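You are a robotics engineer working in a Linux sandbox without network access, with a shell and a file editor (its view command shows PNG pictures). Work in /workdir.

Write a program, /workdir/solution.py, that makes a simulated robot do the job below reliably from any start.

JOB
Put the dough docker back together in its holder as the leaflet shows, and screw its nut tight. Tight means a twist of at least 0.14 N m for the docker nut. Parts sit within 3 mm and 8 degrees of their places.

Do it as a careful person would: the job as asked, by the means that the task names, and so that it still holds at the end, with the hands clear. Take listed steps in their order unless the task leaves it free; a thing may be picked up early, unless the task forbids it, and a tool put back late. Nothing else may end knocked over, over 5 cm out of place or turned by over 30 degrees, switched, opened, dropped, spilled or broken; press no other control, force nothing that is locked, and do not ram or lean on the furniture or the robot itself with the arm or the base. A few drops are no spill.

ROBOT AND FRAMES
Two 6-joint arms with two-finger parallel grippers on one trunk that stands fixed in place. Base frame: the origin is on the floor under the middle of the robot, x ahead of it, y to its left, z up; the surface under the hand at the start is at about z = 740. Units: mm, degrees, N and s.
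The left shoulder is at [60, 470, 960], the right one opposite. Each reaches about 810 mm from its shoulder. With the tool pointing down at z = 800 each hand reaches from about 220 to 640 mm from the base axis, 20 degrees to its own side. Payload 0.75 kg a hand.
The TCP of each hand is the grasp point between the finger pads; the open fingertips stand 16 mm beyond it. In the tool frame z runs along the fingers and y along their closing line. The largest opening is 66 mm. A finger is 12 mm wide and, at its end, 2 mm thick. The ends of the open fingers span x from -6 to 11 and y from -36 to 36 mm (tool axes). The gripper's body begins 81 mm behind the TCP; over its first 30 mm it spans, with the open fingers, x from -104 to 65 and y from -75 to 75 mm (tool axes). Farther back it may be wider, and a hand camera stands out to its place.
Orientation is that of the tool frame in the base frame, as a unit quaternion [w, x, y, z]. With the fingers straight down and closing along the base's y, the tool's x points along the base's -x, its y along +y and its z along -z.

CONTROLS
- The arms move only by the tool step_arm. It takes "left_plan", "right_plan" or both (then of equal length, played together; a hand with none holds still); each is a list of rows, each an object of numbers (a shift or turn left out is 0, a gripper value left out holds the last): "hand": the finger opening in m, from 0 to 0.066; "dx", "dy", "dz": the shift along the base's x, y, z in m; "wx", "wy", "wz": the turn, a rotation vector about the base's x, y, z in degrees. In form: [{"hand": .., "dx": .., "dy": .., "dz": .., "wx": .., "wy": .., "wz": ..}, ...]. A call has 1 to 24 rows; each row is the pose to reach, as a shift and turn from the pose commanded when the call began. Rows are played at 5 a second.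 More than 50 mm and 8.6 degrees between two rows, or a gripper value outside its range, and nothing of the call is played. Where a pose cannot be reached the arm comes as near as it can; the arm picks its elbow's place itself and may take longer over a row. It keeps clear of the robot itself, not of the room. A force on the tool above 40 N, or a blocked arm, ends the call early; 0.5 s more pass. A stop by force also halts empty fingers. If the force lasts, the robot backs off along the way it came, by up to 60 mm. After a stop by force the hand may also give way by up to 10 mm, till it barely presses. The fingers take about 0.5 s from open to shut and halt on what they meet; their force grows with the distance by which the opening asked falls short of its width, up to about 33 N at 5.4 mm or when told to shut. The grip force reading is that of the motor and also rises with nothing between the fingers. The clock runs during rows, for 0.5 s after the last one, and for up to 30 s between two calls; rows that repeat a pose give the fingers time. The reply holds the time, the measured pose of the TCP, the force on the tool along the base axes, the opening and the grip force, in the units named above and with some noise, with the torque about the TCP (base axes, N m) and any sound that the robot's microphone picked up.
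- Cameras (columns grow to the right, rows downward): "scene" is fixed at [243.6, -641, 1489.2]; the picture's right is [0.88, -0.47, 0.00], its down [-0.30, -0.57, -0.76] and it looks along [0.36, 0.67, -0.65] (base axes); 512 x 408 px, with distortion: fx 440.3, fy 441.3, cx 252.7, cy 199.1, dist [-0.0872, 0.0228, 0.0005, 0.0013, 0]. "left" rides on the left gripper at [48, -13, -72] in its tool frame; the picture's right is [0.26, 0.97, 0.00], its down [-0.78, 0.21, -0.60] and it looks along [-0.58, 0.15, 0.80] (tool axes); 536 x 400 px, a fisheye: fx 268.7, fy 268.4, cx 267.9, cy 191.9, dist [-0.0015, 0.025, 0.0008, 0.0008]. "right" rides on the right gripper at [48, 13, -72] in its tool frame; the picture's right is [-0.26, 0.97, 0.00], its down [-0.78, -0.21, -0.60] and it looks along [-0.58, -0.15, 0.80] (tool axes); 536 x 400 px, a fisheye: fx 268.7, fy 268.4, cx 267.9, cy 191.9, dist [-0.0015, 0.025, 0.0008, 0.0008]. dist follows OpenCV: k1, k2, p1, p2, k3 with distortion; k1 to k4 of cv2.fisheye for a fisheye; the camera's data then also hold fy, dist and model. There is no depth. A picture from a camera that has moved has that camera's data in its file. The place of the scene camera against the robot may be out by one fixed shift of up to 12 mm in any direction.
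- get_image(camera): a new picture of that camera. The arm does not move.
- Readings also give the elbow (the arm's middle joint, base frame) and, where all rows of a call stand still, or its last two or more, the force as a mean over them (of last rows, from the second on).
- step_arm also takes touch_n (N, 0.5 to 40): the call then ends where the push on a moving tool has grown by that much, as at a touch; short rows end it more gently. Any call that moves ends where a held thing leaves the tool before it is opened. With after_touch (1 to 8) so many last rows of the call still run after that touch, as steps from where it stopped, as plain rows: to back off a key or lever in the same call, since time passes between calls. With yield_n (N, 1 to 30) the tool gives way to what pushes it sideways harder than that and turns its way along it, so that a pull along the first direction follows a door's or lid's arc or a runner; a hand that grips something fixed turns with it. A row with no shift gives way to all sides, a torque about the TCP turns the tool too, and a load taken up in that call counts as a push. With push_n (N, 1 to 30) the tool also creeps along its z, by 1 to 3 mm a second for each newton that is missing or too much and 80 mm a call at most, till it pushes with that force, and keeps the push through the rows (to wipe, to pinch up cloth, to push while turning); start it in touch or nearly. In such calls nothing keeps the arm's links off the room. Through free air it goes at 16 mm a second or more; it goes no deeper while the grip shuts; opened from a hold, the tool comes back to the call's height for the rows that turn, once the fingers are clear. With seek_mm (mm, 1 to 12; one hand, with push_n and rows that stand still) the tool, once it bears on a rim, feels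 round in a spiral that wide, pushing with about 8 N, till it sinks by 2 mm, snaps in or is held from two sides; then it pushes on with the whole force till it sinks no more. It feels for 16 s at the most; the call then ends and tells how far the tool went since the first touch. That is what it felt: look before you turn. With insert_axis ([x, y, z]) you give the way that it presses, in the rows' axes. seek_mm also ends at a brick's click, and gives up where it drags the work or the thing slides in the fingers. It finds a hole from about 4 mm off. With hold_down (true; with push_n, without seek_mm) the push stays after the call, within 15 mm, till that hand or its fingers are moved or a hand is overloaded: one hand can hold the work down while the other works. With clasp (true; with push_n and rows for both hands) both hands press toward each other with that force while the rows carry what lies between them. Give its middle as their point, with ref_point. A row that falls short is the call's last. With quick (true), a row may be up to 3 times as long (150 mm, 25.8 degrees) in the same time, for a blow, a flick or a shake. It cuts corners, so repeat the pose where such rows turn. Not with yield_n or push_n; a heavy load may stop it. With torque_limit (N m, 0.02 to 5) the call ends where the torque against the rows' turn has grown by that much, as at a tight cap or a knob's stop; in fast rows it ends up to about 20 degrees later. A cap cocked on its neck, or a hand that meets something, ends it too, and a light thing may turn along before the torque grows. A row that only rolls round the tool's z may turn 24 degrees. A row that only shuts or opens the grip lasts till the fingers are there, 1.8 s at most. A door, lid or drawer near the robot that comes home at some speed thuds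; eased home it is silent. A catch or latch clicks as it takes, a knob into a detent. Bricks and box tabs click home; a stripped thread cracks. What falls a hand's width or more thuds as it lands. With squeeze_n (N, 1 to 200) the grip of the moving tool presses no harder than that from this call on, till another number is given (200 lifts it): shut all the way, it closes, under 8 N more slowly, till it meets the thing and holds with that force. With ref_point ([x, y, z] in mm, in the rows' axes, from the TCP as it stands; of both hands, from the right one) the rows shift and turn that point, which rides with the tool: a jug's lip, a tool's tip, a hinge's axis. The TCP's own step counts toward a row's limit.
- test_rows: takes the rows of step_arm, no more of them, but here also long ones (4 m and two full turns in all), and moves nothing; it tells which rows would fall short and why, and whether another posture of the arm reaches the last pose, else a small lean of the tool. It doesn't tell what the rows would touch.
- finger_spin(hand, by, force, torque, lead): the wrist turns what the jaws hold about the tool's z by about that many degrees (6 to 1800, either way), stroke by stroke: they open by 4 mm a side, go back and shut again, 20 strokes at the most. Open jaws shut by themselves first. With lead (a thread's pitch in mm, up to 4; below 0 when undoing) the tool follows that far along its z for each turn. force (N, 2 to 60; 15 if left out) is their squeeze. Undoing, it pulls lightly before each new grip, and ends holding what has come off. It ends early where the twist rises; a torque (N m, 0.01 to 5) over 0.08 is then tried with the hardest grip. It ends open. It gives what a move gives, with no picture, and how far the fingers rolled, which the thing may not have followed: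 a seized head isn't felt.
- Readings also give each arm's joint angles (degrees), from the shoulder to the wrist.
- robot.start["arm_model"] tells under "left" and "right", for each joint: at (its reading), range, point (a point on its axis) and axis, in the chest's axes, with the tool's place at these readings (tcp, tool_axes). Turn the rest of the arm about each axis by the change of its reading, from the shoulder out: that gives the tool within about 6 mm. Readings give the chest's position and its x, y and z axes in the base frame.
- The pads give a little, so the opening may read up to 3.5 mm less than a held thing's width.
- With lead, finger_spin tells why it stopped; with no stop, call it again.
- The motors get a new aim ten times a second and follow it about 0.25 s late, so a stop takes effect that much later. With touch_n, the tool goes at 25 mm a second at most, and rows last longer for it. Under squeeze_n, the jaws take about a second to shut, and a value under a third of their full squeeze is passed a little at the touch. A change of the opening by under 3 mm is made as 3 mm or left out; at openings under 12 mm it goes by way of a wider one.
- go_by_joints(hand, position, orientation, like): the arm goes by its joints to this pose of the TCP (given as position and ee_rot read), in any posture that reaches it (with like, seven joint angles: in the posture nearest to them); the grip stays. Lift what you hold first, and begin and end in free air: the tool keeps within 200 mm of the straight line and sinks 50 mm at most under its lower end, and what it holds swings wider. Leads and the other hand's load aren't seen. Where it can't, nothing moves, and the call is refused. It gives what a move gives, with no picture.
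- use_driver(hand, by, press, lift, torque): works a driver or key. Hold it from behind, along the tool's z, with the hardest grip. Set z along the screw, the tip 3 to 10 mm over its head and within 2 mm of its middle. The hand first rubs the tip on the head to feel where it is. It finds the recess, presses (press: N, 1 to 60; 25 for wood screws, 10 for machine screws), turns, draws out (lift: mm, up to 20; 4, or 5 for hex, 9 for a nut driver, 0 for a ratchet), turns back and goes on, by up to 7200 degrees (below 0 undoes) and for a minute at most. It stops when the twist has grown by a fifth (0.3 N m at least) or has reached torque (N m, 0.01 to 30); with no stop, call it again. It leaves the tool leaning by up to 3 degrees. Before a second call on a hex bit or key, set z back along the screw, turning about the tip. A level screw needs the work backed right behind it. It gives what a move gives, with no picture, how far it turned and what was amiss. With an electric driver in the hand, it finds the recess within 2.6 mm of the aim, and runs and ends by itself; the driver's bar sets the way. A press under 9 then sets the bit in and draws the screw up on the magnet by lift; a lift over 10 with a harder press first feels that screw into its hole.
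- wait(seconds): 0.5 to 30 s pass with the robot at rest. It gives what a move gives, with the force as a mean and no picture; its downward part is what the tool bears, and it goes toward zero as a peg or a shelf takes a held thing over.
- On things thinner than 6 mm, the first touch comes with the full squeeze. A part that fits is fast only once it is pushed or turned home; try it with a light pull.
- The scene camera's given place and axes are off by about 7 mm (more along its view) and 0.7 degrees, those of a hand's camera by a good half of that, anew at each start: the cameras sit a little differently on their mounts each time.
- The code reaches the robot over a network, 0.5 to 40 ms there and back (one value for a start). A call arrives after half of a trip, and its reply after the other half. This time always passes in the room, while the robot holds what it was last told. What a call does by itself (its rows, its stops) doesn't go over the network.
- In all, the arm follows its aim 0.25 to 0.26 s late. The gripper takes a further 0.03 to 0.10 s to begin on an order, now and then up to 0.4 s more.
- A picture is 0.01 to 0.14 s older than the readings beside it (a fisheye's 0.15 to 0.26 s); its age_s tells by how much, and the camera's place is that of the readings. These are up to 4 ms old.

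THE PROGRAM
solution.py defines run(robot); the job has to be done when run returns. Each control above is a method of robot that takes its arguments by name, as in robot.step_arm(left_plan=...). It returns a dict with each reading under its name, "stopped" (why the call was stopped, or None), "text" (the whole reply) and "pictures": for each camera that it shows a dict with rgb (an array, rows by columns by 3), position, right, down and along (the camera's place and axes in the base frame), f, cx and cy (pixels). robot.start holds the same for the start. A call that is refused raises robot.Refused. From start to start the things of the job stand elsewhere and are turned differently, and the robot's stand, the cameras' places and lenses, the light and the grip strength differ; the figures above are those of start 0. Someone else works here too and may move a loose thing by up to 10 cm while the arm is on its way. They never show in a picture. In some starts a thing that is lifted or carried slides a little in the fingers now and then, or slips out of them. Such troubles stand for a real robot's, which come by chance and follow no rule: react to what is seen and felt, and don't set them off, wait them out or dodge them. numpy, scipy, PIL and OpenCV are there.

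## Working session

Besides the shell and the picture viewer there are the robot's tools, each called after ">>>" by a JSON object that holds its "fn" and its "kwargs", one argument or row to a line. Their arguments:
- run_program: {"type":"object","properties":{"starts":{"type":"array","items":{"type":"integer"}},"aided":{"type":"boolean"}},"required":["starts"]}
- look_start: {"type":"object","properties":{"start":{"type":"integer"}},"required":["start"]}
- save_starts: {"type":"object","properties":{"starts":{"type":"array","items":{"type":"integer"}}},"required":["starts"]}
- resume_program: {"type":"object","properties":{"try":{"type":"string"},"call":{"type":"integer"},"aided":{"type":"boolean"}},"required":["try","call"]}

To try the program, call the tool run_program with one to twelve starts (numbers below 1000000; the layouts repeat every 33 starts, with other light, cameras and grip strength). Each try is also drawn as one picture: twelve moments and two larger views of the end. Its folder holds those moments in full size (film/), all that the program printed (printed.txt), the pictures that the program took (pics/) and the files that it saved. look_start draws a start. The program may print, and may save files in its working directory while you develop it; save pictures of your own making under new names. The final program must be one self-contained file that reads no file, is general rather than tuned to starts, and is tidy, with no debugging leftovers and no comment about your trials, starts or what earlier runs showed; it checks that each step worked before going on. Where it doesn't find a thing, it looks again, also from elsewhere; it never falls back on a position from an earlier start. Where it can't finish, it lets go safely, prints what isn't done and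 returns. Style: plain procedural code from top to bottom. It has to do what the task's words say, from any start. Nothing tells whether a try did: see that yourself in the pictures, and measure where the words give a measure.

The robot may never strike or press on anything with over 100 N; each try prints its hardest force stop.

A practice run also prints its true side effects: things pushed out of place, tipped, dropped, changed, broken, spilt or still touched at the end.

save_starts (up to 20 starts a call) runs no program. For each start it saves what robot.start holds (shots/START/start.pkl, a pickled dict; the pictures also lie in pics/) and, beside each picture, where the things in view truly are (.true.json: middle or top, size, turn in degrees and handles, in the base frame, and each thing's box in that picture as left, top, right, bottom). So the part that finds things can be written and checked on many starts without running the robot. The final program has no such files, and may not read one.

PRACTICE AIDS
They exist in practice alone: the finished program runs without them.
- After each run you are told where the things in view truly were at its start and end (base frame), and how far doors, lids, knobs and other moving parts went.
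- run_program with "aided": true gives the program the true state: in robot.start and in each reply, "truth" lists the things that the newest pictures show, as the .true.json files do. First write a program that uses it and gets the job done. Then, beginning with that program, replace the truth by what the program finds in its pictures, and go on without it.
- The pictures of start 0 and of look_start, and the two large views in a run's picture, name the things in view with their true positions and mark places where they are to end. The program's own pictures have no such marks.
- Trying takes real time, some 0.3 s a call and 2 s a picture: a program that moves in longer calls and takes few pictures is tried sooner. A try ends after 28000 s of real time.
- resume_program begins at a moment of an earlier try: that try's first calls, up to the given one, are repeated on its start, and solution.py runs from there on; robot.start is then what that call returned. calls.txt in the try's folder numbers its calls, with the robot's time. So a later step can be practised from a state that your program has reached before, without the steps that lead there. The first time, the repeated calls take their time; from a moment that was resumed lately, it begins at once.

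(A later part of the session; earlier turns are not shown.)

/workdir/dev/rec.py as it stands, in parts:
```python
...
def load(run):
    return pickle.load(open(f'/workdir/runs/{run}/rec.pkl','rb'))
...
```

```bash
cd /workdir; cat src/p1.py src/p2.py
```

```text
# ---------------------------------------------------------------- pictures

def new_view(arm, picture):
    """A hand camera's picture, with its colours measured against the table's wood."""
    logs = np.log(cv2.GaussianBlur(picture["rgb"].astype(np.float32), (0, 0), 0.7) + 8)
    light = logs[..., 1]
    blue, green = logs[..., 2] - logs[..., 0], light - (logs[..., 0] + logs[..., 2]) / 2
    wood = (blue < -0.27) & (light > np.log(70)) & (light < logs[..., 0])
    if wood.sum() < 500:
        wood = light > np.median(light)
    point, axes, _ = forward(dict(arm, offset=0), arm["joints"])
    camera = Rotation.from_matrix(np.column_stack([picture[key] for key in ("right", "down", "along")]))
    view = {key: picture[key] for key in ("f", "fy", "cx", "cy", "dist")}
    view.update(side=arm["side"], joints=arm["joints"], gap=arm["gap"],
                seat=(picture["position"] - point) @ axes, seat_axes=axes.T @ camera.as_matrix(),
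                blue=blue - np.median(blue[wood]), green=np.pad(green[1:-1, 1:-1] - np.median(green[wood]), 1),
                light=np.pad(light[1:-1, 1:-1] - np.median(light[wood]), 1, constant_values=-3))
    return posed(arm, view)


def posed(arm, view):
    """The view with its camera where the arm's calibration puts it."""
    point, axes, _ = forward(arm, view["joints"])
    tipped = axes @ turn(arm["mount"][3:])
    return dict(view, tool=point, tool_axes=axes, axes=tipped @ view["seat_axes"],
                eye=point + axes @ TIPS + tipped @ (view["seat"] + arm["mount"][:3] - TIPS))


def look(robot, arm):
    return new_view(arm, robot.get_image(camera=arm["side"])["pictures"][arm["side"]])


def bend(view, angle):
    return 1 + sum(k * angle ** (2 * n + 2) for n, k in enumerate(view["dist"][:4]))


def project(view, points):
    x, y, z = np.moveaxis((points - view["eye"]) @ view["axes"], -1, 0)
    radius = np.hypot(x, y) + 1e-9
    angle = np.arctan2(radius, z)
    scale = angle * bend(view, angle) / radius
    return np.stack([view["f"] * x * scale + view["cx"], view["fy"] * y * scale + view["cy"]], -1)


def rays(view, pixels):
    x, y = (pixels[..., 0] - view["cx"]) / view["f"], (pixels[..., 1] - view["cy"]) / view["fy"]
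    angle = radius = np.hypot(x, y) + 1e-9
    for _ in range(6):
        angle = radius / bend(view, angle)
    scale = np.sin(angle) / radius
    return np.stack([x * scale, y * scale, np.cos(angle)], -1) @ view["axes"].T


def on_level(view, pixels, level):
    way = rays(view, pixels)
    return view["eye"] + way * ((level - view["eye"][2]) / np.minimum(way[..., 2], -1e-3))[..., None]


def sample(image, pixels):
    return ndimage.map_coordinates(image, [pixels[..., 1], pixels[..., 0]], order=1, mode="nearest")


def colours(view, points):
    """Lightness and tints at points in space."""
    pixels = project(view, points)
    return np.stack([sample(view[key], pixels) for key in ("light", "blue", "green")], -1)


def is_wood(view, points):
    light, blue, _ = np.moveaxis(colours(view, points), -1, 0)
    return (np.abs(blue) < 0.15) & (light > -0.8)


def circle(count):
    angles = np.arange(count) * 2 * np.pi / count
    return np.column_stack([np.cos(angles), np.sin(angles), np.zeros(count)])


def find_edges(view, points, along, outward, reach, contrast):
    """Search across an outline for the best contrast: found pixels, their normals and strengths."""
    pixels = project(view, points)
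    tangent = project(view, points + 0.1 * along) - pixels
    normal = tangent[:, ::-1] * [1, -1] / np.linalg.norm(tangent, axis=1, keepdims=True)
    normal *= np.sign(((project(view, points + 0.1 * outward) - pixels) * normal).sum(1, keepdims=True))
    steps = np.arange(-reach, reach + 0.01, 0.25)
    line = pixels[:, None] + steps[:, None] * normal[:, None]
    score = contrast(line - 0.8 * normal[:, None], line + 0.8 * normal[:, None])
    best = score.argmax(1)
    strength = np.clip(score.max(1), 0, None) * (best > 0) * (best < len(steps) - 1)
    return pixels + steps[best, None] * normal, normal, strength


def finger_outline(gap):
    """Points on the fingers' edges in the tool frame, with each edge's direction and outer side."""
    half = gap / 2 + 0.4
    edges = [((-2.5, half, 15.3), (-17.3, half + 3.7, -34.7), (-1, 0, 0), np.linspace(0.06, 0.9, 14)),
             ((-2.5, half, 15.3), (7.5, half, 15.3), (0, 0, 1), np.linspace(0.25, 0.75, 5)),
             ((7.5, half + 2.1, 15.3), (15.0, half + 11.8, -14.7), (0, 1, 0), np.linspace(0.1, 0.9, 10))]
    rows = []
    for mirror in ([1, 1, 1], [1, -1, 1]):
        for *ends, shares in edges:
            start, end, outward = np.array(ends) * mirror
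            rows += [(start + s * (end - start), (end - start) / np.linalg.norm(end - start), outward) for s in shares]
    return np.moveaxis(np.array(rows), 1, 0)


def fit_mount(arm, views):
    """Find how far the camera sits from its given place on the hand, from where the fingers show."""
    def in_tool(view, shift):
        return dict(view, eye=view["seat"] + shift, axes=view["seat_axes"])

    for reach in (22, 12, 5, 3):
        found = []
        for view in views:
            light = np.exp(view["light"])
            outline = finger_outline(view["gap"])
            found.append((view, outline[0], *find_edges(
                in_tool(view, arm["mount"][:3]), *outline, reach,
                lambda inner, outer: (sample(light, outer) - sample(light, inner)) * (sample(light, inner) < 0.6))))

        def misfit(shift):
            return np.concatenate([((project(in_tool(view, shift), points) - pixels) * normal).sum(1) * (strength > 0.2)
                                   for view, points, pixels, normal, strength in found] + [0.2 * shift])

        arm["mount"][:3] = least_squares(misfit, arm["mount"][:3], loss="cauchy", f_scale=max(1.0, reach / 6)).x


def edge_score(view, middles, outline, outward, band):
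    """How well an outline, set at each of these middles, runs along a change of colour: 0 to 1."""
    inner, outer = (colours(view, middles[:, None] + outline + side * band * outward) for side in (-1, 1))
    change = np.linalg.norm((outer - inner) * [1, 1.5, 1.5], axis=-1)
    return (change / (change + 0.3)).mean(1)


def fit_part(view, kind, top, span=4.0, rise=0.0):
    """Find the middle of a part's top within span, and rise along the view, of a guess; and a score."""
    top, ring, bore = np.array(top, float), circle(36), circle(12)
    to_eye = view["eye"] - top
    rim = ring * BODY[kind]
    if kind in ("spacer", "nut"):
        rim -= np.outer(ring @ to_eye > BODY[kind], HEIGHT[kind] * UP)
    outline, outward = np.vstack([rim, bore * BORE[kind]]), np.vstack([ring, bore])
    band = 0.9 * np.linalg.norm(to_eye) / view["f"]
    step, lift = max(0.6, band), 3.0
    for _ in range(3):
        level, up = (size * np.arange(-(limit // size), limit // size + 1) for limit, size in ((span, step), (rise, lift)))
        x, y, z = (grid.reshape(-1, 1) for grid in np.meshgrid(level, level, up))
        tops = top + x * [1, 0, 0] + y * [0, 1, 0] + z * to_eye / to_eye[2]
        score = edge_score(view, tops, outline, outward, max(band, 0.7 * step))
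        top = tops[score.argmax()]
        span, step, rise, lift = step, step / 2.9, min(rise, lift), lift / 2.9
    return top, score.max()


def find_parts(view):
    """The parts that lie on the table in a view, as dicts with kind, top and range."""
    holder = ndimage.binary_dilation(ndimage.binary_opening(view["green"] > 0.2), iterations=3)
    count, labels, stats, _ = cv2.connectedComponentsWithStats(
        (((view["blue"] > 0.2) & ~holder) | (view["light"] < -1.0)).astype(np.uint8))
    parts = []
    for label in range(1, count):
        if not 25 < stats[label, cv2.CC_STAT_AREA] < 30000:
            continue
        rows, columns = np.nonzero(labels == label)
        ways = rays(view, np.column_stack([columns, rows]))
        middle = ways.mean(0) / np.linalg.norm(ways.mean(0))
        distance = (TABLE + 8 - view["eye"][2]) / min(middle[2], -1e-3)
        across = np.cross(middle, UP + [1e-6, 0, 0])
        across /= np.linalg.norm(across)
        wide, tall = np.ptp(ways @ across) * distance, np.ptp(ways @ np.cross(across, middle)) * distance
        blue, light = (np.median(view[key][rows, columns]) for key in ("blue", "light"))
        kind = "spacer" if blue > 0.58 else "nut" if light < -0.42 else "wheel" if wide > 38 else "collar"
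        if middle[2] > -0.45 or blue < 0.2 or not 0.7 < wide / WIDTH[kind] < 1.3 or tall > 1.4 * WIDTH[kind]:
            continue
        level = TABLE + HEIGHT[kind] * (1.0 if kind == "collar" else 0.55)
        guess = view["eye"] + middle * (level - view["eye"][2]) / middle[2]
        top, quality = fit_part(view, kind, [guess[0], guess[1], TABLE + HEIGHT[kind]])
        if quality > 0.3 and is_wood(view, top + circle(24) * (WIDTH[kind] / 2 + 9)).mean() > 0.5:
            parts.append({"kind": kind, "top": top, "range": distance, "pixel": project(view, top)})
    return parts


def fit_offsets(arms, views):
    """Find the joints' offsets that make all views agree on where the parts lie. Returns the scatter."""
    views = [(view, parts) for view, parts in zip(views, map(find_parts, views)) if parts]
    owner = np.array([n for n, (_, parts) in enumerate(views) for _ in parts])
    kinds, ranges = (np.array([part[key] for _, parts in views for part in parts]) for key in ("kind", "range"))
    sides = np.array([views[n][0]["side"] for n in owner])

    def places(offsets):
        for arm, values in zip(arms.values(), offsets.reshape(2, 9)):
            arm["offset"], arm["mount"][3:] = values[:6], values[6:]
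        return np.vstack([on_level(posed(arms[view["side"]], view), np.array([part["pixel"] for part in parts]),
                                   np.array([part["top"][2] for part in parts])) for view, parts in views])[:, :2]

    offsets = np.concatenate([np.r_[arm["offset"], arm["mount"][3:]] for arm in arms.values()])
    spread = np.tile([1, 0.5, 0.5, 3, 2, 3, 0.5, 0.5, 0.5], 2)
    for gate, across_arms in ((40, False), (20, False), (25, True), (10, True), (6, True)):
        points = places(offsets)
        gaps = apart(points[:, None], points) + 1e3 * (kinds[:, None] != kinds)
        nearest = np.column_stack([gaps[:, owner == n].min(1) for n in range(len(views))])[:, owner] == gaps
        a, b = np.nonzero(nearest & nearest.T & (gaps < gate) & (owner[:, None] < owner)
                          & (across_arms | (sides[:, None] == sides)))
        weight = 300 / np.hypot(ranges[a], ranges[b])[:, None]

        def misfit(values):
            points = places(values)
            return np.r_[((points[a] - points[b]) * weight).ravel(), values / spread]

        offsets = least_squares(misfit, offsets, loss="soft_l1", f_scale=gate / 6, max_nfev=8).x
    points = places(offsets)
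    return np.median(apart(points[a], points[b])) if len(a) > 20 else np.inf


# ---------------------------------------------------------------- the holder and its axle

def find_holder(views):
    """The holder's middle and axes (x from the handle toward the axle), or None."""
    x, y = np.mgrid[250:850:2.0, -500:500:2.0]
    plate = np.stack([x, y, np.full_like(x, TABLE + 10)], -1)
    green, wood = np.zeros(x.shape, int), np.zeros(x.shape, int)
    for view in views:
        green += sample(view["green"], project(view, plate)) > 0.17
        wood += is_wood(view, plate)
    mask = cv2.morphologyEx(((green > 0) & (wood == 0)).astype(np.uint8), cv2.MORPH_OPEN, np.ones((5, 5)))
    count, labels, stats, _ = cv2.connectedComponentsWithStats(mask)
    if count < 2:
        return None
    cells = plate[labels == 1 + stats[1:, cv2.CC_STAT_AREA].argmax()]
    corners = cv2.boxPoints(cv2.minAreaRect(cells[:, :2].astype(np.float32))).astype(float)
    short, long = sorted((corners[1] - corners[0], corners[2] - corners[1]), key=np.linalg.norm)
    if not (75 < np.linalg.norm(short) < 110 and 240 < np.linalg.norm(long) < 285):
        return None
    middle, along = np.r_[corners.mean(0), TABLE], np.r_[long / np.linalg.norm(long), 0]

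    def handle_light(way):
        handle = middle + np.outer(np.linspace(-70, -20, 9), way) + 104 * UP
        return sum(sample(view["light"], project(view, handle)).sum() for view in views)

    along = min((along, -along), key=handle_light)
    return {"middle": middle, "axes": np.column_stack([along, np.cross(UP, along), UP]),
            "axle": middle + AXLE_ALONG * along}


def fit_flange(view, axle):
    """Fit the round flange at the axle's foot: its middle on the table and a quality of 0 to 1."""
    middle, ring, green = axle + (FLANGE - TABLE) * UP, circle(40), view["green"]
    for reach in (9, 5, 2, 1):
        scale = view["f"] / np.linalg.norm(view["eye"] - middle)
        pixels, _, weight = find_edges(view, middle + 10 * ring, np.cross(UP, ring), ring, max(2.0, reach * scale),
                                       lambda inner, outer: sample(green, outer) - sample(green, inner))
        edge = on_level(view, pixels, FLANGE)[weight > 0.06]
        if len(edge) < 12:
            return axle, 0.0
        fit = least_squares(lambda p: np.r_[apart(edge, p) - p[2], p[2] - 10], [*middle[:2], 10], loss="cauchy", f_scale=0.5)
        middle[:2] = fit.x[:2]
    return np.r_[middle[:2], TABLE], np.sum(np.abs(fit.fun[:-1]) < 0.8) / len(ring)


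def find_tip(view, guess):
    """The axle's tip near a guess: a plain disc inside a chamfer. Returns it with its contrast."""
    tip, ring = np.r_[guess[:2], AXLE_TIP], circle(32)
    inside = np.vstack([circle(6) * 0.7, circle(12) * 1.4])
    for span, step in ((4.0, 0.25), (0.3, 0.06)):
        x, y = np.mgrid[-span:span + 0.01:step, -span:span + 0.01:step]
        tips = (tip + np.stack([x, y, 0 * x], -1)).reshape(-1, 1, 3)
        score = -4 * np.linalg.norm(colours(view, tips + inside).std(1), axis=-1)
        for radius, below in ((2.1, 0.0), (3.0, 1.0)):
            inner, outer = (colours(view, tips - below * UP + ring * (radius + d)) for d in (-0.3, 0.3))
            score += np.minimum(np.linalg.norm(outer - inner, axis=-1), 0.3).mean(1)
        tip = tips[score.argmax(), 0]
    return tip, score.max()


# ---------------------------------------------------------------- planning grasps

def clearance(arm, point, axes, gap, holder, parts):
    """Least distance of the hand and its load, as spheres, from the table, the holder and these parts."""
    low = [(x, side * (gap / 2 + y), z, radius) for side in (-1, 1)
           for x, y, z, radius in ((2.5, 1, 10, 6), (2, 5, -10, 12), (2, 11, -42, 21))]
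    if arm["load"]:
        kind, top = arm["load"]["kind"], arm["load"]["top"]
        low += [(*(top + (spot * (WIDTH[kind] / 2 - 7) - HEIGHT[kind] / 2 * UP) @ axes), 9) for spot in circle(8)]
    high = [(0, y, -90, 18) for y in (-62, -32, 0, 32, 62)]
    high += [(48, -13 if arm["side"] == "left" else 13, -76, 20), (-80, 0, -116, 29), (0, 0, -125, 38), (0, 0, -190, 42)]
    spheres = np.array(low + high)
    centres = point + spheres[:, :3] @ axes.T
    local = (centres - holder["middle"]) @ holder["axes"]
    distances = [np.r_[np.full(len(low), np.inf), centres[len(low):, 2] - TABLE]]
    distances += [np.linalg.norm(local - np.clip(local, *box), axis=1) for box in HOLDER_BOXES]
    distances += [np.hypot(np.maximum(apart(centres, part["top"]) - WIDTH[part["kind"]] / 2, 0),
                           np.maximum(centres[:, 2] - part["top"][2], 0)) for part in parts]
    return (np.array(distances) - spheres[:, 3]).min()


def stretch(arm, point, axes):
    """Distance of the wrist from the shoulder."""
    return np.linalg.norm(point - 200 * axes[:, 2] - arm["pivots"][1])


def tips_at(arm, spot, axes):
    """Where the tool must be for the fingertips' lowest corners to stand just short of a spot."""
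    ahead = np.cross(axes[:, 1], UP) * (1 if arm["roll"] == 0 else -1)
    corner = TIPS + [5 if arm["roll"] == 0 else -5, 0, 0]
    return spot - axes @ corner - 2.0 * ahead


def grip_point(arm, part, axes):
    return tips_at(arm, part["top"] + (GRIP[part["kind"]] - HEIGHT[part["kind"]]) * UP, axes)


def opening(kind):
    return 2 * BODY[kind] + 20


def plan_grip(world, arm, part):
    """The best (score, heading, lean) to grip a part at; None if the arm has no way to."""
    left = arm["side"] == "left"
    others = [other for other in world["parts"] if other is not part and apart(other["top"], part["top"]) < 220]
    toward, plans = bearing(arm, part["top"]), []
    swings = np.arange(14, 65, 8) if left else np.arange(-70, 71, 10)
    if "pins" in part:      # a wheel is taken by its hub, each fingertip in the notch between two pins
        swings = np.unique(((swings + toward - part["pins"]) // 30) * 30 + 15 + part["pins"] - toward)
    for swing in swings[swings > 6] if left else swings:
        for lean in (26, 29, 32, 35, 40) if left else (10, 18, 25, 30, 34, 38, 41):
            axes = leaning(arm, toward + swing, lean)
            points = grip_point(arm, part, axes) + np.outer([0, 25, HOVER], UP)
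            reach = max(stretch(arm, point, axes) for point in points)
            if reach > STRETCH:
                continue
            room = min(clearance(arm, point, axes, opening(part["kind"]), world["holder"], others) for point in points)
            if room > 2:
                score = min(room, 18) - 0.06 * abs(swing - 28 * left) - 0.2 * lean - 0.4 * max(reach - 580, 0)
                plans.append((score, toward + swing, lean))
    return max(plans, default=None)


def pin_heading(view, top):
    """Direction of one of a wheel's twelve pins."""
    angles = np.arange(180) * 2 * np.pi / 180
    light = sum(sample(view["blue"], project(view, top - 7 * UP + circle(180) * radius)) for radius in (20, 22, 24))
    return np.degrees(np.angle(np.sum(light * np.exp(12j * angles)))) / 12
```

```bash
cd /workdir; cat src/p3.py src/p4.py src/devtail.py src/short.py
```

```text
# ---------------------------------------------------------------- looking over the table

STATIONS = {    # place of the tool, heading and lean; each arm rests at its last station
    "right": [((380, -230, 1000), 30, 0), ((520, -250, 940), 10, 0), ((400, -160, 900), 65, 10),
              ((400, -330, 880), 20, 20), ((330, -380, 950), 15, 10)],
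    "left": [((400, 170, 1020), 80, 0), ((440, -10, 990), -25, 28), ((550, 50, 980), -20, 28),
             ((610, 270, 950), 0, 28), ((500, 440, 980), 0, 40), ((400, 440, 980), 30, 40),
             ((420, 230, 880), -5, 28), ((440, 230, 950), -10, 28)]}


def survey(robot, world, shift):
    """Pictures from all stations, each moved by a shift."""
    views = []
    for side, stations in STATIONS.items():
        arm = world["arms"][side]
        for point, heading, lean in stations:
            if travel(robot, world, arm, np.add(point, shift), leaning(arm, heading, lean), gap=OPEN):
                views.append(look(robot, arm))
    return views


def remember(world, view):
    """Update the list of loose parts: forget those where bare wood shows, and note those seen."""
    parts, holder = world["parts"], world["holder"]
    parts[:] = [part for part in parts if np.linalg.norm(part["top"] - view["eye"]) > 420
                or not is_wood(view, part["top"] + circle(12) * 0.7 * BODY[part["kind"]]).all()]
    for seen in find_parts(view):
        if np.all(np.abs((seen["top"] - holder["middle"]) @ holder["axes"])[:2] < HOLDER_BOXES[0, 1, :2] + 9):
            continue
        known = next((part for part in parts if apart(part["top"], seen["top"]) < 20), None)
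        if known is None:
            parts.append(seen)
        elif seen["range"] < max(1.1 * known["range"], 220):
            known.update(seen)


def missing(world, kinds):
    return [kind for kind in WIDTH if sum(part["kind"] == kind for part in world["parts"]) < kinds.count(kind)]


def get_bearings(robot, world):
    """Calibrate both arms on the table's things, and find the holder and the parts."""
    arms, views = world["arms"], []
    for shift in ((0, 0, 0), (-40, -45, 10), (-30, 55, 10)):
        views += survey(robot, world, shift)
        for side, arm in arms.items():
            fit_mount(arm, [view for view in views if view["side"] == side])
        scatter = fit_offsets(arms, [posed(arms[view["side"]], view) for view in views])
        views = [posed(arms[view["side"]], view) for view in views]
        world["holder"], world["parts"] = find_holder(views) if scatter < 3 else None, []
        if world["holder"]:
            for view in views:
                remember(world, view)
            if not missing(world, ORDER):
                break
    return world["holder"] is not None


def search(robot, world, kind):
    """Look over the table again, from other places too, till a part of this kind is known."""
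    for shift in ((0, 0, 0), (-40, -45, 10), (-30, 55, 10), (-120, 0, 20)):
        for side, stations in STATIONS.items():
            arm = world["arms"][side]
            for point, heading, lean in stations[1:]:
                if travel(robot, world, arm, np.add(point, shift), leaning(arm, heading, lean), gap=OPEN):
                    remember(world, look(robot, arm))
        if not missing(world, [kind]):
            return


def travel(robot, world, arm, point, axes, gap=None):
    """Go to a pose by the lowest way that keeps clear of things. Returns whether it got there."""
    start, start_axes = pose(arm)
    point, shoulder = np.asarray(point, float), arm["pivots"][0]

    def raised(spot, level, radius):
        return np.r_[shoulder[:2] + (spot - shoulder)[:2] * min(1, radius / apart(spot, shoulder)), max(spot[2], level)]

    def room(joints):
        if world["holder"] is None:
            return np.inf
        return clearance(arm, *forward(arm, joints)[:2], max(arm["gap"], gap or 0), world["holder"], world["parts"])

    ways = [[]] + [[(raised(start, level, radius), start_axes), (raised(point, level, radius), axes)][keep]
                   for level in (830, 900, 985) for radius in (700, 600, 520)
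                   for keep in (slice(0, 1), slice(1, 2), slice(0, 2))]
    best, best_margin = None, -np.inf
    for way in ways:
        path = [arm["joints"]]
        for goal in way + [(point, axes)]:
            leg = route(arm, path[-1], *goal, step=22)
            if leg is None:
                break
            path += leg
        else:
            rooms, steps = np.array([room(joints) for joints in path]), np.arange(len(path))
            wanted = np.minimum(24, np.minimum(rooms[0] + 4 * steps, rooms[-1] + 4 * steps[::-1]) - 3)
            if (rooms - wanted).min() > best_margin:
                best, best_margin = path[1:], (rooms - wanted).min()
            if best_margin >= 0:
                break
    return best_margin > -12 and not follow(robot, arm, best, gap=gap)["stopped"]


def park(robot, world, arm):
    point, heading, lean = STATIONS[arm["side"]][-1]
    return apart(pose(arm)[0], point) < 30 or travel(robot, world, arm, point, leaning(arm, heading, lean))


# ---------------------------------------------------------------- picking up and setting down

def holding(arm):
    """Whether the fingers are still as far apart as their load is wide."""
    if arm["load"] and not -4.5 < arm["gap"] - 2 * BODY[arm["load"]["kind"]] < 1.5:
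        arm["load"] = None
    return arm["load"] is not None


def let_go(robot, arm, kind):
    set_gap(robot, arm, opening(kind))
    arm["load"] = None


def lower(robot, arm, point, axes):
    """Come down to a pose close over the table without leaning on it. Returns whether it got there."""
    settle(robot, arm, point + (pose(arm)[0][2] - point[2]) * UP, axes, within=1.2)
    reply = move(robot, arm, point + 4 * UP, axes, step=4, touch_n=15)
    for _ in range(3):
        if reply is None or reply["stopped"] or pose(arm)[0][2] < point[2] + 1.3:
            break
        reply = move(robot, arm, point, axes, step=2, touch_n=15)
    if reply and reply[arm["side"] + "_wrist_force"][2] > 10:
        move(robot, arm, pose(arm)[0] + 1.0 * UP, axes)
    return pose(arm)[0][2] < point[2] + 3.5


def refit_load(view, arm):
    """Measure again where the held part sits in the fingers."""
    load = arm["load"]
    guess = view["tool"] + view["tool_axes"] @ load["top"]
    top, _ = fit_part(view, load["kind"], guess, span=7, rise=12)
    if abs(top[2] - guess[2]) < 5:      # apparent size tells the height only roughly
        top, _ = fit_part(view, load["kind"], guess, span=7)
    load["top"] = (top - view["tool"]) @ view["tool_axes"]


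def pick(robot, world, arm, part):
    """Take a part off the table. Returns whether the hand holds it."""
    kind = part["kind"]
    for height in (HOVER, 24):
        plan = plan_grip(world, arm, part)
        if plan is None:
            return False
        aimed, axes = part["top"], leaning(arm, *plan[1:])
        if not travel(robot, world, arm, grip_point(arm, part, axes) + height * UP, axes, gap=opening(kind)):
            return False
        view = look(robot, arm)
        remember(world, view)
        part["top"], _ = fit_part(view, kind, part["top"], span=6)
        if not any(part is other for other in world["parts"]) or apart(part["top"], aimed) > 12:
            return False
        if kind == "wheel":
            part["pins"] = pin_heading(view, part["top"])
    point = grip_point(arm, part, axes)
    if lower(robot, arm, point, axes):
        set_gap(robot, arm, 0, squeeze_n=SQUEEZE)
        arm["load"] = {"kind": kind, "lean": plan[2], "top": (part["top"] - pose(arm)[0]) @ pose(arm)[1]}
    if holding(arm):
        world["parts"][:] = [other for other in world["parts"] if other is not part]
    else:
        let_go(robot, arm, kind)
    move(robot, arm, point + 45 * UP, axes, step=12)
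    return holding(arm)


def free_spot(world):
    """A clear place on the table that both arms reach well."""
    x, y = np.mgrid[330:471:10.0, -50:131:10.0]
    spots = np.column_stack([x.ravel(), y.ravel(), np.full(x.size, TABLE)])
    local = (spots - world["holder"]["middle"]) @ world["holder"]["axes"]
    rooms = [apart(local, np.clip(local, *HOLDER_BOXES[0])) - 30]
    rooms += [apart(spots, part["top"]) - WIDTH[part["kind"]] / 2 for part in world["parts"]]
    return spots[np.argmax(np.minimum(np.min(rooms, axis=0), 65) - 0.08 * apart(spots, [420, 20]))]


def set_down(robot, world, arm):
    """Put the held part on a free spot and note where it lies."""
    kind, lean = arm["load"]["kind"], arm["load"]["lean"]
    part = {"kind": kind, "top": free_spot(world) + HEIGHT[kind] * UP, "range": np.inf}
    axes = leaning(arm, bearing(arm, part["top"]) + 25 * (arm["side"] == "left"), lean)
    point = part["top"] - axes @ arm["load"]["top"]
    if travel(robot, world, arm, point + 40 * UP, axes) and holding(arm):
        move(robot, arm, point + 20 * UP, axes, step=8)
        lower(robot, arm, point - 0.5 * UP, axes)
        world["parts"].append(part)
    let_go(robot, arm, kind)
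    move(robot, arm, pose(arm)[0] + HOVER * UP, step=12)
    remember(world, look(robot, arm))


def fetch(robot, world, kind):
    """Get a part of this kind into the left hand, by way of the right one where it lies too far."""
    left, right = world["arms"]["left"], world["arms"]["right"]
    for _ in range(8):
        if missing(world, [kind]):
            search(robot, world, kind)
        choices = []
        for part in (part for part in world["parts"] if part["kind"] == kind):
            for arm, bonus in ((left, 12), (right, 0)):
                plan = plan_grip(world, arm, part)
                if plan:
                    choices.append((plan[0] + bonus - 6 * part.get("misses", 0), arm, part))
        if not choices:
            return False
        _, arm, part = max(choices, key=lambda choice: choice[0])
        park(robot, world, right if arm is left else left)
        if not pick(robot, world, arm, part):
            part["misses"] = part.get("misses", 0) + 1
            part.pop("pins", None)
            move(robot, arm, np.r_[pose(arm)[0][:2], max(pose(arm)[0][2], TABLE + 80)], gap=OPEN)
            remember(world, look(robot, arm))
        elif arm is left:
            return True
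        else:
            set_down(robot, world, right)
    return False


# ---------------------------------------------------------------- at the axle

def over_axle(world, lean):
    """Tool axes for the work at the axle; they leave a held wheel's pins square with the frame."""
    arm, holder = world["arms"]["left"], world["holder"]
    square = np.degrees(np.arctan2(holder["axes"][1, 0], holder["axes"][0, 0])) + 15
    toward = bearing(arm, holder["axle"]) + 8
    return leaning(arm, toward + (square - toward) % 30, lean)


def note_tip(world, view):
    tip, contrast = find_tip(view, world["tip"])
    if contrast > 0.15 and apart(tip, world["holder"]["axle"]) < 5:
        world["tip"] = tip


def find_axle(robot, world):
    """Measure the axle's foot and tip from the posture in which parts go on it."""
    arm, holder = world["arms"]["left"], world["holder"]
    axes = over_axle(world, 26)
    for aside in ((-25, -20), (-30, 20), (-45, 0)):
        if travel(robot, world, arm, holder["axle"] + [*aside, AXLE_TIP - TABLE + 50], axes, gap=OPEN):
            axle, quality = fit_flange(look(robot, arm), holder["axle"])
            if quality > 0.5:
                holder["axle"], world["tip"] = axle, np.r_[axle[:2], AXLE_TIP]
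                for height in (30, -35):
                    move(robot, arm, tips_at(arm, world["tip"] + height * UP, axes), axes, step=10)
                note_tip(world, look(robot, arm))
                move(robot, arm, tips_at(arm, world["tip"] + 35 * UP, axes), axes, step=12)
                return True
    return False


def carry_point(arm, foot, axes):
    """Where the tool must be for the held part's underside to be at foot."""
    return foot + HEIGHT[arm["load"]["kind"]] * UP - axes @ arm["load"]["top"]


def load_level(arm):
    point, axes = pose(arm)
    return (point + axes @ arm["load"]["top"])[2] - HEIGHT[arm["load"]["kind"]]


def line_up(robot, world, axes, aside):
    """Hold the part just over the axle's tip, or aside of it. Returns whether it is still held."""
    arm = world["arms"]["left"]
    move(robot, arm, carry_point(arm, world["tip"] + aside + 13 * UP, axes), axes, step=5)
    if holding(arm):
        refit_load(look(robot, arm), arm)
        settle(robot, arm, carry_point(arm, world["tip"] + aside + 10 * UP, axes), axes, within=0.9)
    return holding(arm)


def sink(robot, world, axes, aside, level, step):
    """Lower the held part along the axle toward a level; returns the level that it came to."""
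    arm = world["arms"]["left"]
    foot = np.r_[(world["tip"] + aside)[:2], level]
    move(robot, arm, carry_point(arm, foot, axes), axes, step=step, pressing=True, touch_n=18)
    return load_level(arm)


def inspect(robot, world):
    """A slanting view of the whole axle."""
    arm = world["arms"]["left"]
    heading = bearing(arm, world["tip"]) + 20
    travel(robot, world, arm, world["tip"] + turn(heading * UP) @ [-105, 0, 25], leaning(arm, heading, 46), gap=OPEN)
    return look(robot, arm)


def on_top(view, world, kind, level):
    DBG.setdefault('top', []).append((kind, level, len(LOG) - 1))
    t = [t for t in LOG[-1][2]['truth'] if kind in t['name'] and apart(t['centre'], world['tip']) < 15 and abs(t['centre'][2] - level - HEIGHT[kind] / 2) < 3]
    return len(t) > 0


def stack(robot, world, level):
    """Slide the held part down the axle toward this level and let it go there."""
    arm = world["arms"]["left"]
    kind, axes = arm["load"]["kind"], over_axle(world, arm["load"]["lean"])
    if not travel(robot, world, arm, carry_point(arm, world["tip"] + 30 * UP, axes), axes):
        return
    for aside in np.vstack([np.zeros((2, 3)), 2.5 * circle(4)]):
        if not holding(arm) or not line_up(robot, world, axes, aside):
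            break
        if sink(robot, world, axes, aside, max(level - 1, AXLE_TIP - 20), 3.5) < AXLE_TIP - 11 and holding(arm):
            sink(robot, world, axes, aside, max(level - 1, AXLE_TIP - 44 - GRIP[kind]), 4.5)
            let_go(robot, arm, kind)
            note_tip(world, look(robot, arm))
            break
    move(robot, arm, tips_at(arm, world["tip"] + 35 * UP, axes), axes, step=10)


def stroke(robot, arm, centre, degrees, step, **options):
    """Turn the hand about the upright through a point, counterclockwise from above for degrees over 0."""
    (point, axes), path = pose(arm), [arm["joints"]]
    for angle in np.linspace(0, degrees, int(abs(degrees) / step) + 2)[1:]:
        about = turn(angle * UP)
        joints = inverse(arm, centre + about @ np.r_[(point - centre)[:2], 0], about @ axes, path[-1])
        path.append(path[-1] if joints is None else joints)
    return follow(robot, arm, path[1:], **options)


def start_nut(robot, world):
    """Set the held nut on the thread and give it a first turn."""
    arm = world["arms"]["left"]
    axes = leaning(arm, bearing(arm, world["tip"]) + 30, arm["load"]["lean"])
    if not travel(robot, world, arm, carry_point(arm, world["tip"] + 28 * UP, axes), axes):
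        return
    levels = []     # the first touch is beside the bore, to feel how high the tip is
    for aside in np.vstack([6.5 * axes[:, 1], np.zeros((2, 3)), 1.6 * circle(6)]):
        if not holding(arm) or not line_up(robot, world, axes, aside):
            break
        levels.append(sink(robot, world, axes, aside, AXLE_TIP - 10, 2.5))
        DBG['nutlevels'] = levels
        if holding(arm) and levels[-1] < levels[0] - 1.8:
            centre = np.r_[world["tip"][:2], pose(arm)[0][2] - 4]
            stroke(robot, arm, centre, -20, 4, pressing=True)
            let_go(robot, arm, "nut")
            break
    move(robot, arm, tips_at(arm, world["tip"] + 35 * UP, axes), axes, step=10)


def tighten(robot, world):
    """Screw the nut down stroke by stroke till it resists with the twist asked for."""
    arm, lean, sweep = world["arms"]["left"], 44, 48
    top = world["tip"] + 15 * UP
    axes = leaning(arm, bearing(arm, top) + 8 + sweep, lean)
    heights, stops = [], 0
    travel(robot, world, arm, top + 25 * UP, axes, gap=opening("nut"))
    for count in range(STROKES):
        move(robot, arm, top - 4 * UP, axes, step=12)
        settle(robot, arm, top - 4 * UP, axes, within=2.0)
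        if count % 4 == 0 or stops:
            seen, quality = fit_part(look(robot, arm), "nut", top, span=6, rise=6)
            if quality < 0.4:
                return False
            heights.append(seen[2])
            top[2] = seen[2]
        set_gap(robot, arm, 0, squeeze_n=200)
        if not -6 < arm["gap"] - WIDTH["nut"] < 2:
            return False
        reply = stroke(robot, arm, top - 7 * UP, -sweep, 2 if stops else 5, pressing=True, torque_limit=TWIST)
        DBG.setdefault('strokes', []).append((count, heights[-1], reply['stopped'], reply['left_wrist_force'], reply['left_wrist_torque'], pose(arm)[0] - top, tr(LOG[-1][2], 'nut', top)))
        set_gap(robot, arm, opening("nut"))
        stops = stops + 1 if "torque" in (reply["stopped"] or "") else 0
        if stops >= 3:
            return heights[0] - np.median(heights[-3:]) > 3.5
    return False


def assemble(robot, world):
    """Do the steps in order. Returns what is left undone, or None."""
    if not get_bearings(robot, world) or not find_axle(robot, world):
        return "all of it: the holder and its axle were not found"
    arm, level = world["arms"]["left"], FLANGE
    inspect(robot, world)  # DBG
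    for number, kind in enumerate(ORDER):
        for _ in range(5):
            if not fetch(robot, world, kind):
                return "no %s could be picked up; not fitted: %s" % (kind, ", ".join(ORDER[number:]))
            if kind == "nut":
                level = AXLE_TIP - 3
                start_nut(robot, world)
            else:
                stack(robot, world, level)
            if holding(arm):
                set_down(robot, world, arm)
            elif on_top(inspect(robot, world), world, kind, level):
                break
        else:
            return "the %s would not go on the axle; not fitted: %s" % (kind, ", ".join(ORDER[number:]))
        level += HEIGHT[kind]
    tight = tighten(robot, world)
    move(robot, arm, pose(arm)[0] + 45 * UP - 20 * pose(arm)[1][:, 2], gap=OPEN, step=10)
    return None if tight else "the nut is not tight"


def run(robot):
    arms = {side: new_arm(robot.start, side) for side in ("left", "right")}
    world = {"arms": arms, "holder": None, "parts": [], "tip": None}
    DBG.update(arms=arms, world=world)
    undone = assemble(robot, world)
    for arm in arms.values():
        if holding(arm):
            set_down(robot, world, arm)
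        park(robot, world, arm)
    print("Not done: " + undone if undone else "The docker is assembled and its nut is tight.")


# ---- development recorder
_run = run
LOG = []
class _Rec:
    def __init__(s, robot): s.r = robot; s.start = robot.start; s.Refused = robot.Refused
    def __getattr__(s, name):
        f = getattr(s.r, name)
        def g(**kw):
            import sys
            fr = sys._getframe(1); names = []
            while fr and fr.f_code.co_name != 'run': names.append(fr.f_code.co_name); fr = fr.f_back
            r = f(**kw); LOG.append((name, kw, r, '<'.join(names), {})); return r
        return g
DBG = {}
def tr(r, kind, near):
    c = [t for t in r.get('truth', []) if kind in t['name']]
    if not c: return None
    t = min(c, key=lambda t: apart(t['centre'], near)); return t['centre'], t['tilt'], t['yaw']
_look = look
def look(robot, arm):
    v = _look(robot, arm)
    if LOG: LOG[-1][4]['arm'] = {k: (x.copy() if hasattr(x, 'copy') else x) for k, x in arm.items()}
    return v
_follow = follow
def follow(robot, arm, path, **kw):
    before = arm['joints'].copy(); r = _follow(robot, arm, path, **kw)
    LOG[-1][4]['follow'] = (arm['side'], before, np.array(path), arm['joints'].copy(), kw, forward(arm, path[-1])[0], pose(arm)[0]); return r
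def run(robot):
    import pickle
    try: _run(_Rec(robot))
    finally: pickle.dump((robot.start, LOG, DBG), open('rec.pkl', 'wb'))
STROKES = 2
```

View /workdir/start0/pics/000_scene.png

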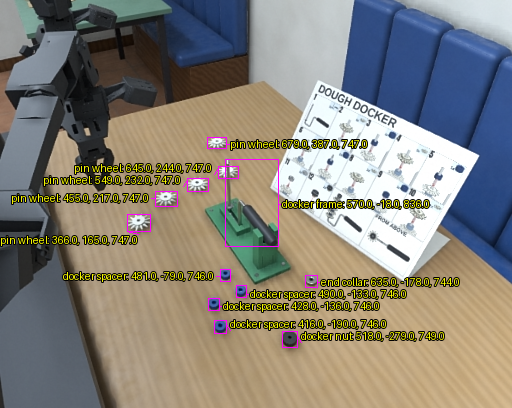

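```bash
cd /workdir/dev; cat rec.py brief.py show.py; ls ../runs | tail -30; python3 brief.py 021_start12 | cut -c1-220 | head -120
```

```text
import sys,pickle,json,importlib,numpy as np,cv2
sys.path.insert(0,'/workdir'); np.set_printoptions(precision=1,suppress=True,linewidth=220)
import solution as S
NAME={'pin wheel':'wheel','docker spacer':'spacer','end collar':'collar','docker nut':'nut'}
def load(run):
    return pickle.load(open(f'/workdir/runs/{run}/rec.pkl','rb'))
def truth(s):
    T={}
    for c in('scene','left','right'):
        for t in json.load(open(f'/workdir/shots/{s%33}/pics/000_{c}.true.json'))['things']:
            if t['name'] in NAME: T[tuple(t['centre'])]=NAME[t['name']]
    return [(k,np.array([p[0],p[1],740+S.HEIGHT[k]])) for p,k in T.items()]
def shots(L): return [(i,e) for i,e in enumerate(L) if e[0]=='get_image' and 'arm' in e[4]]
def view(e,arm=None):
    a=dict(e[4]['arm'])
    if arm is not None: a.update(offset=arm['offset'],mount=arm['mount'])
    p=e[2]['pictures'][a['side']]; v=S.new_view(a,p); v['rgb']=p['rgb']; return v
def sheet(ims,cols,name='a'):
    h=max(i.shape[0] for i in ims); w=max(i.shape[1] for i in ims)
    ims=[np.pad(i,((0,h-i.shape[0]),(0,w-i.shape[1]),(0,0))) for i in ims]
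    while len(ims)%cols: ims.append(ims[0]*0)
    cv2.imwrite(f'/workdir/pics/{name}.png',np.vstack([np.hstack(ims[i:i+cols]) for i in range(0,len(ims),cols)]))
def bgr(e,sc=1,text='',crop=None):
    im=list(e[2]['pictures'].values())[0]['rgb'][:,:,::-1].copy()
    if crop: im=im[crop[1]:crop[3],crop[0]:crop[2]]
    im=cv2.resize(im,None,fx=sc,fy=sc,interpolation=cv2.INTER_CUBIC if sc>1 else cv2.INTER_AREA)
    cv2.putText(im,text,(3,14),0,0.5,(0,255,255),1); return im
from rec import *
# one line per phase
def phase(w):
    for k in('tighten','start_nut','inspect','stack','set_down','pick','search','park','find_axle','get_bearings','fetch'):
        if k in w.split('<'): return k
    return w
def near(r,p):
    c=[t for t in r.get('truth',[]) if t['name'] in NAME]
    if not c: return ''
    t=min(c,key=lambda t:np.linalg.norm(np.array(t['centre'])-p)); return '%s(%d,%d,%d)t%d'%(NAME[t['name']][0],*t['centre'],t['tilt'])
st,L,D=load(sys.argv[1]); cur=None; line=''; sh=[k for k,e in shots(L)]
lo,hi=(int(sys.argv[2]),int(sys.argv[3])) if len(sys.argv)>2 else (0,9999)
for i,e in list(enumerate(L))[lo:hi]:
    ph=phase(e[3]); r=e[2]
    if e[0]=='get_image':
        if cur not in('get_bearings','tighten'): line+=' P%d'%sh.index(i)
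        continue
    h='left' if 'left_plan' in e[1] else 'right'; p=np.array(r[h+'_position'])
    if ph!=cur: print(line); line='%d t%d %s %s'%(i,r['time'],h[0],ph); cur=ph
    if e[3].startswith('set_gap') and 'let_go' not in e[3] and ph!='tighten': line+=' gap%.1f %s'%(r[h+'_finger_gap'],near(r,p))
    if 'let_go' in e[3]: line+=' rel %s'%near(r,p)
    if 'sink' in e[3]: line+=' [%s>%s F%.0f]'%(near(L[i-1][2] if L[i-1][0]!='get_image' else L[i-2][2],p),near(r,p),r[h+'_wrist_force'][2])
    if r.get('stopped') and ph!='tighten': line+=' STOP%d(%s)'%(i,r['stopped'].split(':')[1][:22])
    if 'heard' in r['text']: line+=' HEARD(%s)'%r['text'].split('heard: ')[1].split('\n')[0]
print(line)
from rec import *
st,L,D=load(sys.argv[1]); sh=shots(L); sc=float(sys.argv[3]); crop=None if sys.argv[4]=='-' else tuple(map(int,sys.argv[4].split(',')))
sheet([bgr(sh[int(k)][1],sc,f'{k} c{sh[int(k)][0]} '+sh[int(k)][1][3].replace('look<','')[:30],crop) for k in sys.argv[5:]],int(sys.argv[2]))
008_start2
008_start7
009_start2
010_start2
011_start2
012_start2
013_start2
014_start2
015_start2
016_start2
017_start2
018_start0
018_start1
018_start2
018_start3
019_start1
019_start2
020_start3
021_start0
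021_start1
021_start10
021_start11
021_start12
021_start2
021_start4
021_start5
021_start6
021_start7
021_start8
021_start9

0 t4 r get_bearings
26 t45 l find_axle P13 P14 P15
34 t55 l inspect P16
36 t58 l pick P17 P18 gap29.3 w(473,294,747)t0
47 t75 l stack P19 [w(571,78,938)t1>w(574,79,915)t6 F9] [w(574,79,915)t6>w(571,79,872)t5 F-0] rel w(570,79,789)t0 P20
57 t92 l inspect P21
59 t95 l pick P22 P23 gap29.3 w(388,229,747)t1
70 t112 l stack P24 [w(571,77,934)t2>w(574,79,915)t7 F6] P25 [w(571,78,938)t8>w(573,79,916)t15 F2] P26 [w(573,77,936)t15>w(576,77,923)t32 F6] P27 [w(570,81,936)t34>w(573,80,918)t32 F4] P28 [w(567,78,938)t34>w(571,80,918)
98 t157 l set_down STOP103( the force on the tool) rel w(414,75,747)t0 P30
107 t173 l pick P31 P32 gap29.3 w(357,310,747)t2
116 t187 l stack P33 [w(572,78,933)t2>w(576,76,926)t3 F8] P34 [w(573,78,941)t4>w(573,79,915)t13 F1] [w(573,79,915)t13>w(573,79,908)t11 F4] STOP127( the force on the tool) rel w(570,80,803)t0 HEARD(thud) P35
131 t209 l inspect P36
133 t212 l pick P37 P38 gap29.0 w(633,340,747)t1
143 t228 l stack P39 [w(573,76,937)t1>w(576,75,926)t4 F9] P40 [w(571,78,936)t6>w(573,79,914)t9 F0] [w(573,79,914)t9>w(572,79,878)t6 F2] rel w(570,79,817)t0 P41
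157 t250 l inspect P42
159 t253 l pick P43 P44 gap29.3 w(412,73,748)t2
170 t269 l stack P45 [w(567,81,927)t5>w(573,79,917)t2 F-1] P46 [w(573,78,938)t1>w(573,79,914)t11 F0] [w(573,79,914)t11>w(573,79,907)t10 F3] STOP184( the force on the tool) rel w(570,79,831)t0 P47
188 t296 l inspect P48
190 t298 l park
```

```bash
cd /workdir/dev; cat > an22.py <<'E'
from rec import *
for s in (0,1,2,4,5,6,7,8,9,10,11,12):
    st,L,D=load(f'021_start{s}')
    w=D['world']; a=D['arms']['left']
    # true frame
    fr=[t for e in L for t in e[2].get('truth',[]) if 'frame' in t['name']]
    print(s,'tip',w['tip'],'axle',w['holder']['axle'],'off',a['offset'],'mount',a['mount'], fr[-1]['centre'])
st,L,D=load('021_start12')
for i in (55,56,57,58,59):
    print(i,L[i][0],L[i][3],[(t['name'],t['centre']) for t in L[i][2].get('truth',[]) if 'wheel' in t['name'] or 'frame' in t['name']])
print(D['top'])
E
python3 an22.py; python3 show.py 021_start12 4 1.3 120,0,420,280 15 19 20 21 24 25 33 34
```

```text
0 tip [570.7  80.  919. ] axle [570.4  80.6 740. ] off [-0.5 -0.3  0.6  1.2 -1.  -0.7] mount [-2.2 -0.8  1.9  0.1  0.5  0. ] [570.0, -18.0, 836.0]
1 tip [573.2  83.7 919. ] axle [573.9  83.3 740. ] off [-0.4  0.7 -0.9  0.   0.5  2.2] mount [-1.6 -2.2 -7.1 -0.6 -0.1 -0.1] [570.0, -17.0, 836.0]
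2 tip [566.9  82.5 919. ] axle [567.6  82.1 740. ] off [-1.1  0.2 -0.1  2.3  1.6 -1.5] mount [-0.3  2.8  1.3 -0.3 -0.4 -0. ] [570.0, -18.0, 836.0]
4 tip [575.5  82.5 919. ] axle [575.4  82.9 740. ] off [-0.9  0.6 -0.7  1.4  0.  -2.5] mount [-2.8  0.  -1.  -0.2 -0.2  0. ] [570.0, -17.0, 836.0]
5 tip [576.8  77.1 919. ] axle [574.5  75.6 740. ] off [-0.8  0.   0.1  3.2 -1.8 -1.2] mount [ 2.4  1.7  0.2 -0.2 -0.4  0. ] [570.0, -18.0, 836.0]
6 tip [573.7  82.3 919. ] axle [575.2  82.9 740. ] off [-0.6 -0.1  0.2  1.  -1.1  2.2] mount [ 3.   1.  -6.2  0.3  0.1 -0. ] [570.0, -17.0, 836.0]
7 tip [571.2  79.5 919. ] axle [572.5  79.1 740. ] off [-0.2  0.1  0.   0.9 -0.9 -1.8] mount [ 5.9 -0.4 -7.2 -0.3  0.2  0.1] [570.0, -17.0, 836.0]
8 tip [570.2  83.  919. ] axle [572.2  81.7 740. ] off [-1.   0.1 -0.1  1.8  0.5 -1. ] mount [ 5.9 -0.1 -8.8  0.   0.4  0. ] [570.0, -18.0, 836.0]
9 tip [562.   86.9 919. ] axle [561.8  85.9 740. ] off [-0.2  0.3  0.1 -1.2  3.2 -0.1] mount [ 0.2  0.8 -0.5 -0.3  0.1 -0. ] [570.0, -17.0, 836.0]
10 tip [565.9  85.8 919. ] axle [565.7  85.5 740. ] off [ 1.5  0.6 -0.1 -5.5  1.2  7.8] mount [ 2.6 -1.7 -3.7  0.1 -0.2 -0.1] [570.0, -17.0, 836.0]
11 tip [566.6  82.1 919. ] axle [566.9  81.7 740. ] off [ 0.9  0.4  0.  -2.7  0.5 -1.2] mount [-2.   0.5 -0.5  0.  -0.4  0. ] [570.0, -17.0, 836.0]
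12 tip [580.1  67.4 919. ] axle [580.1  67.4 740. ] off [ 1.   0.4 -0.5  0.  -3.3  2.1] mount [-5.9 -0.6  5.4  0.1 -0.1 -0.1] [570.0, -18.0, 836.0]
55 get_image look<look<stack<assemble [('pin wheel', [388.0, 227.0, 747.0]), ('pin wheel', [357.0, 310.0, 747.0]), ('pin wheel', [570.0, 79.0, 789.0]), ('pin wheel', [666.0, 185.0, 747.0]), ('pin wheel', [636.0, 339.0, 747.0]), ('docker frame', [570.0, -18.0, 836.0])]
56 step_arm follow<follow<move<stack<assemble [('pin wheel', [388.0, 227.0, 747.0]), ('pin wheel', [357.0, 310.0, 747.0]), ('pin wheel', [570.0, 79.0, 789.0]), ('pin wheel', [666.0, 185.0, 747.0]), ('pin wheel', [636.0, 339.0, 747.0]), ('docker frame', [570.0, -18.0, 836.0])]
57 step_arm follow<follow<travel<inspect<assemble [('pin wheel', [388.0, 227.0, 747.0]), ('pin wheel', [357.0, 310.0, 747.0]), ('pin wheel', [570.0, 79.0, 789.0]), ('pin wheel', [666.0, 185.0, 747.0]), ('pin wheel', [636.0, 339.0, 747.0]), ('docker frame', [570.0, -18.0, 836.0])]
58 get_image look<look<inspect<assemble [('pin wheel', [388.0, 227.0, 747.0]), ('pin wheel', [357.0, 310.0, 747.0]), ('pin wheel', [570.0, 79.0, 789.0]), ('pin wheel', [666.0, 185.0, 747.0]), ('pin wheel', [636.0, 339.0, 747.0]), ('docker frame', [570.0, -18.0, 836.0])]
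59 step_arm follow<follow<travel<pick<fetch<assemble [('pin wheel', [388.0, 227.0, 747.0]), ('pin wheel', [357.0, 310.0, 747.0]), ('pin wheel', [570.0, 79.0, 789.0]), ('pin wheel', [666.0, 185.0, 747.0]), ('pin wheel', [636.0, 339.0, 747.0]), ('docker frame', [570.0, -18.0, 836.0])]
[('wheel', 782.0, 58), ('wheel', 782.0, 132), ('wheel', 782.0, 158), ('wheel', 782.0, 189)]
```

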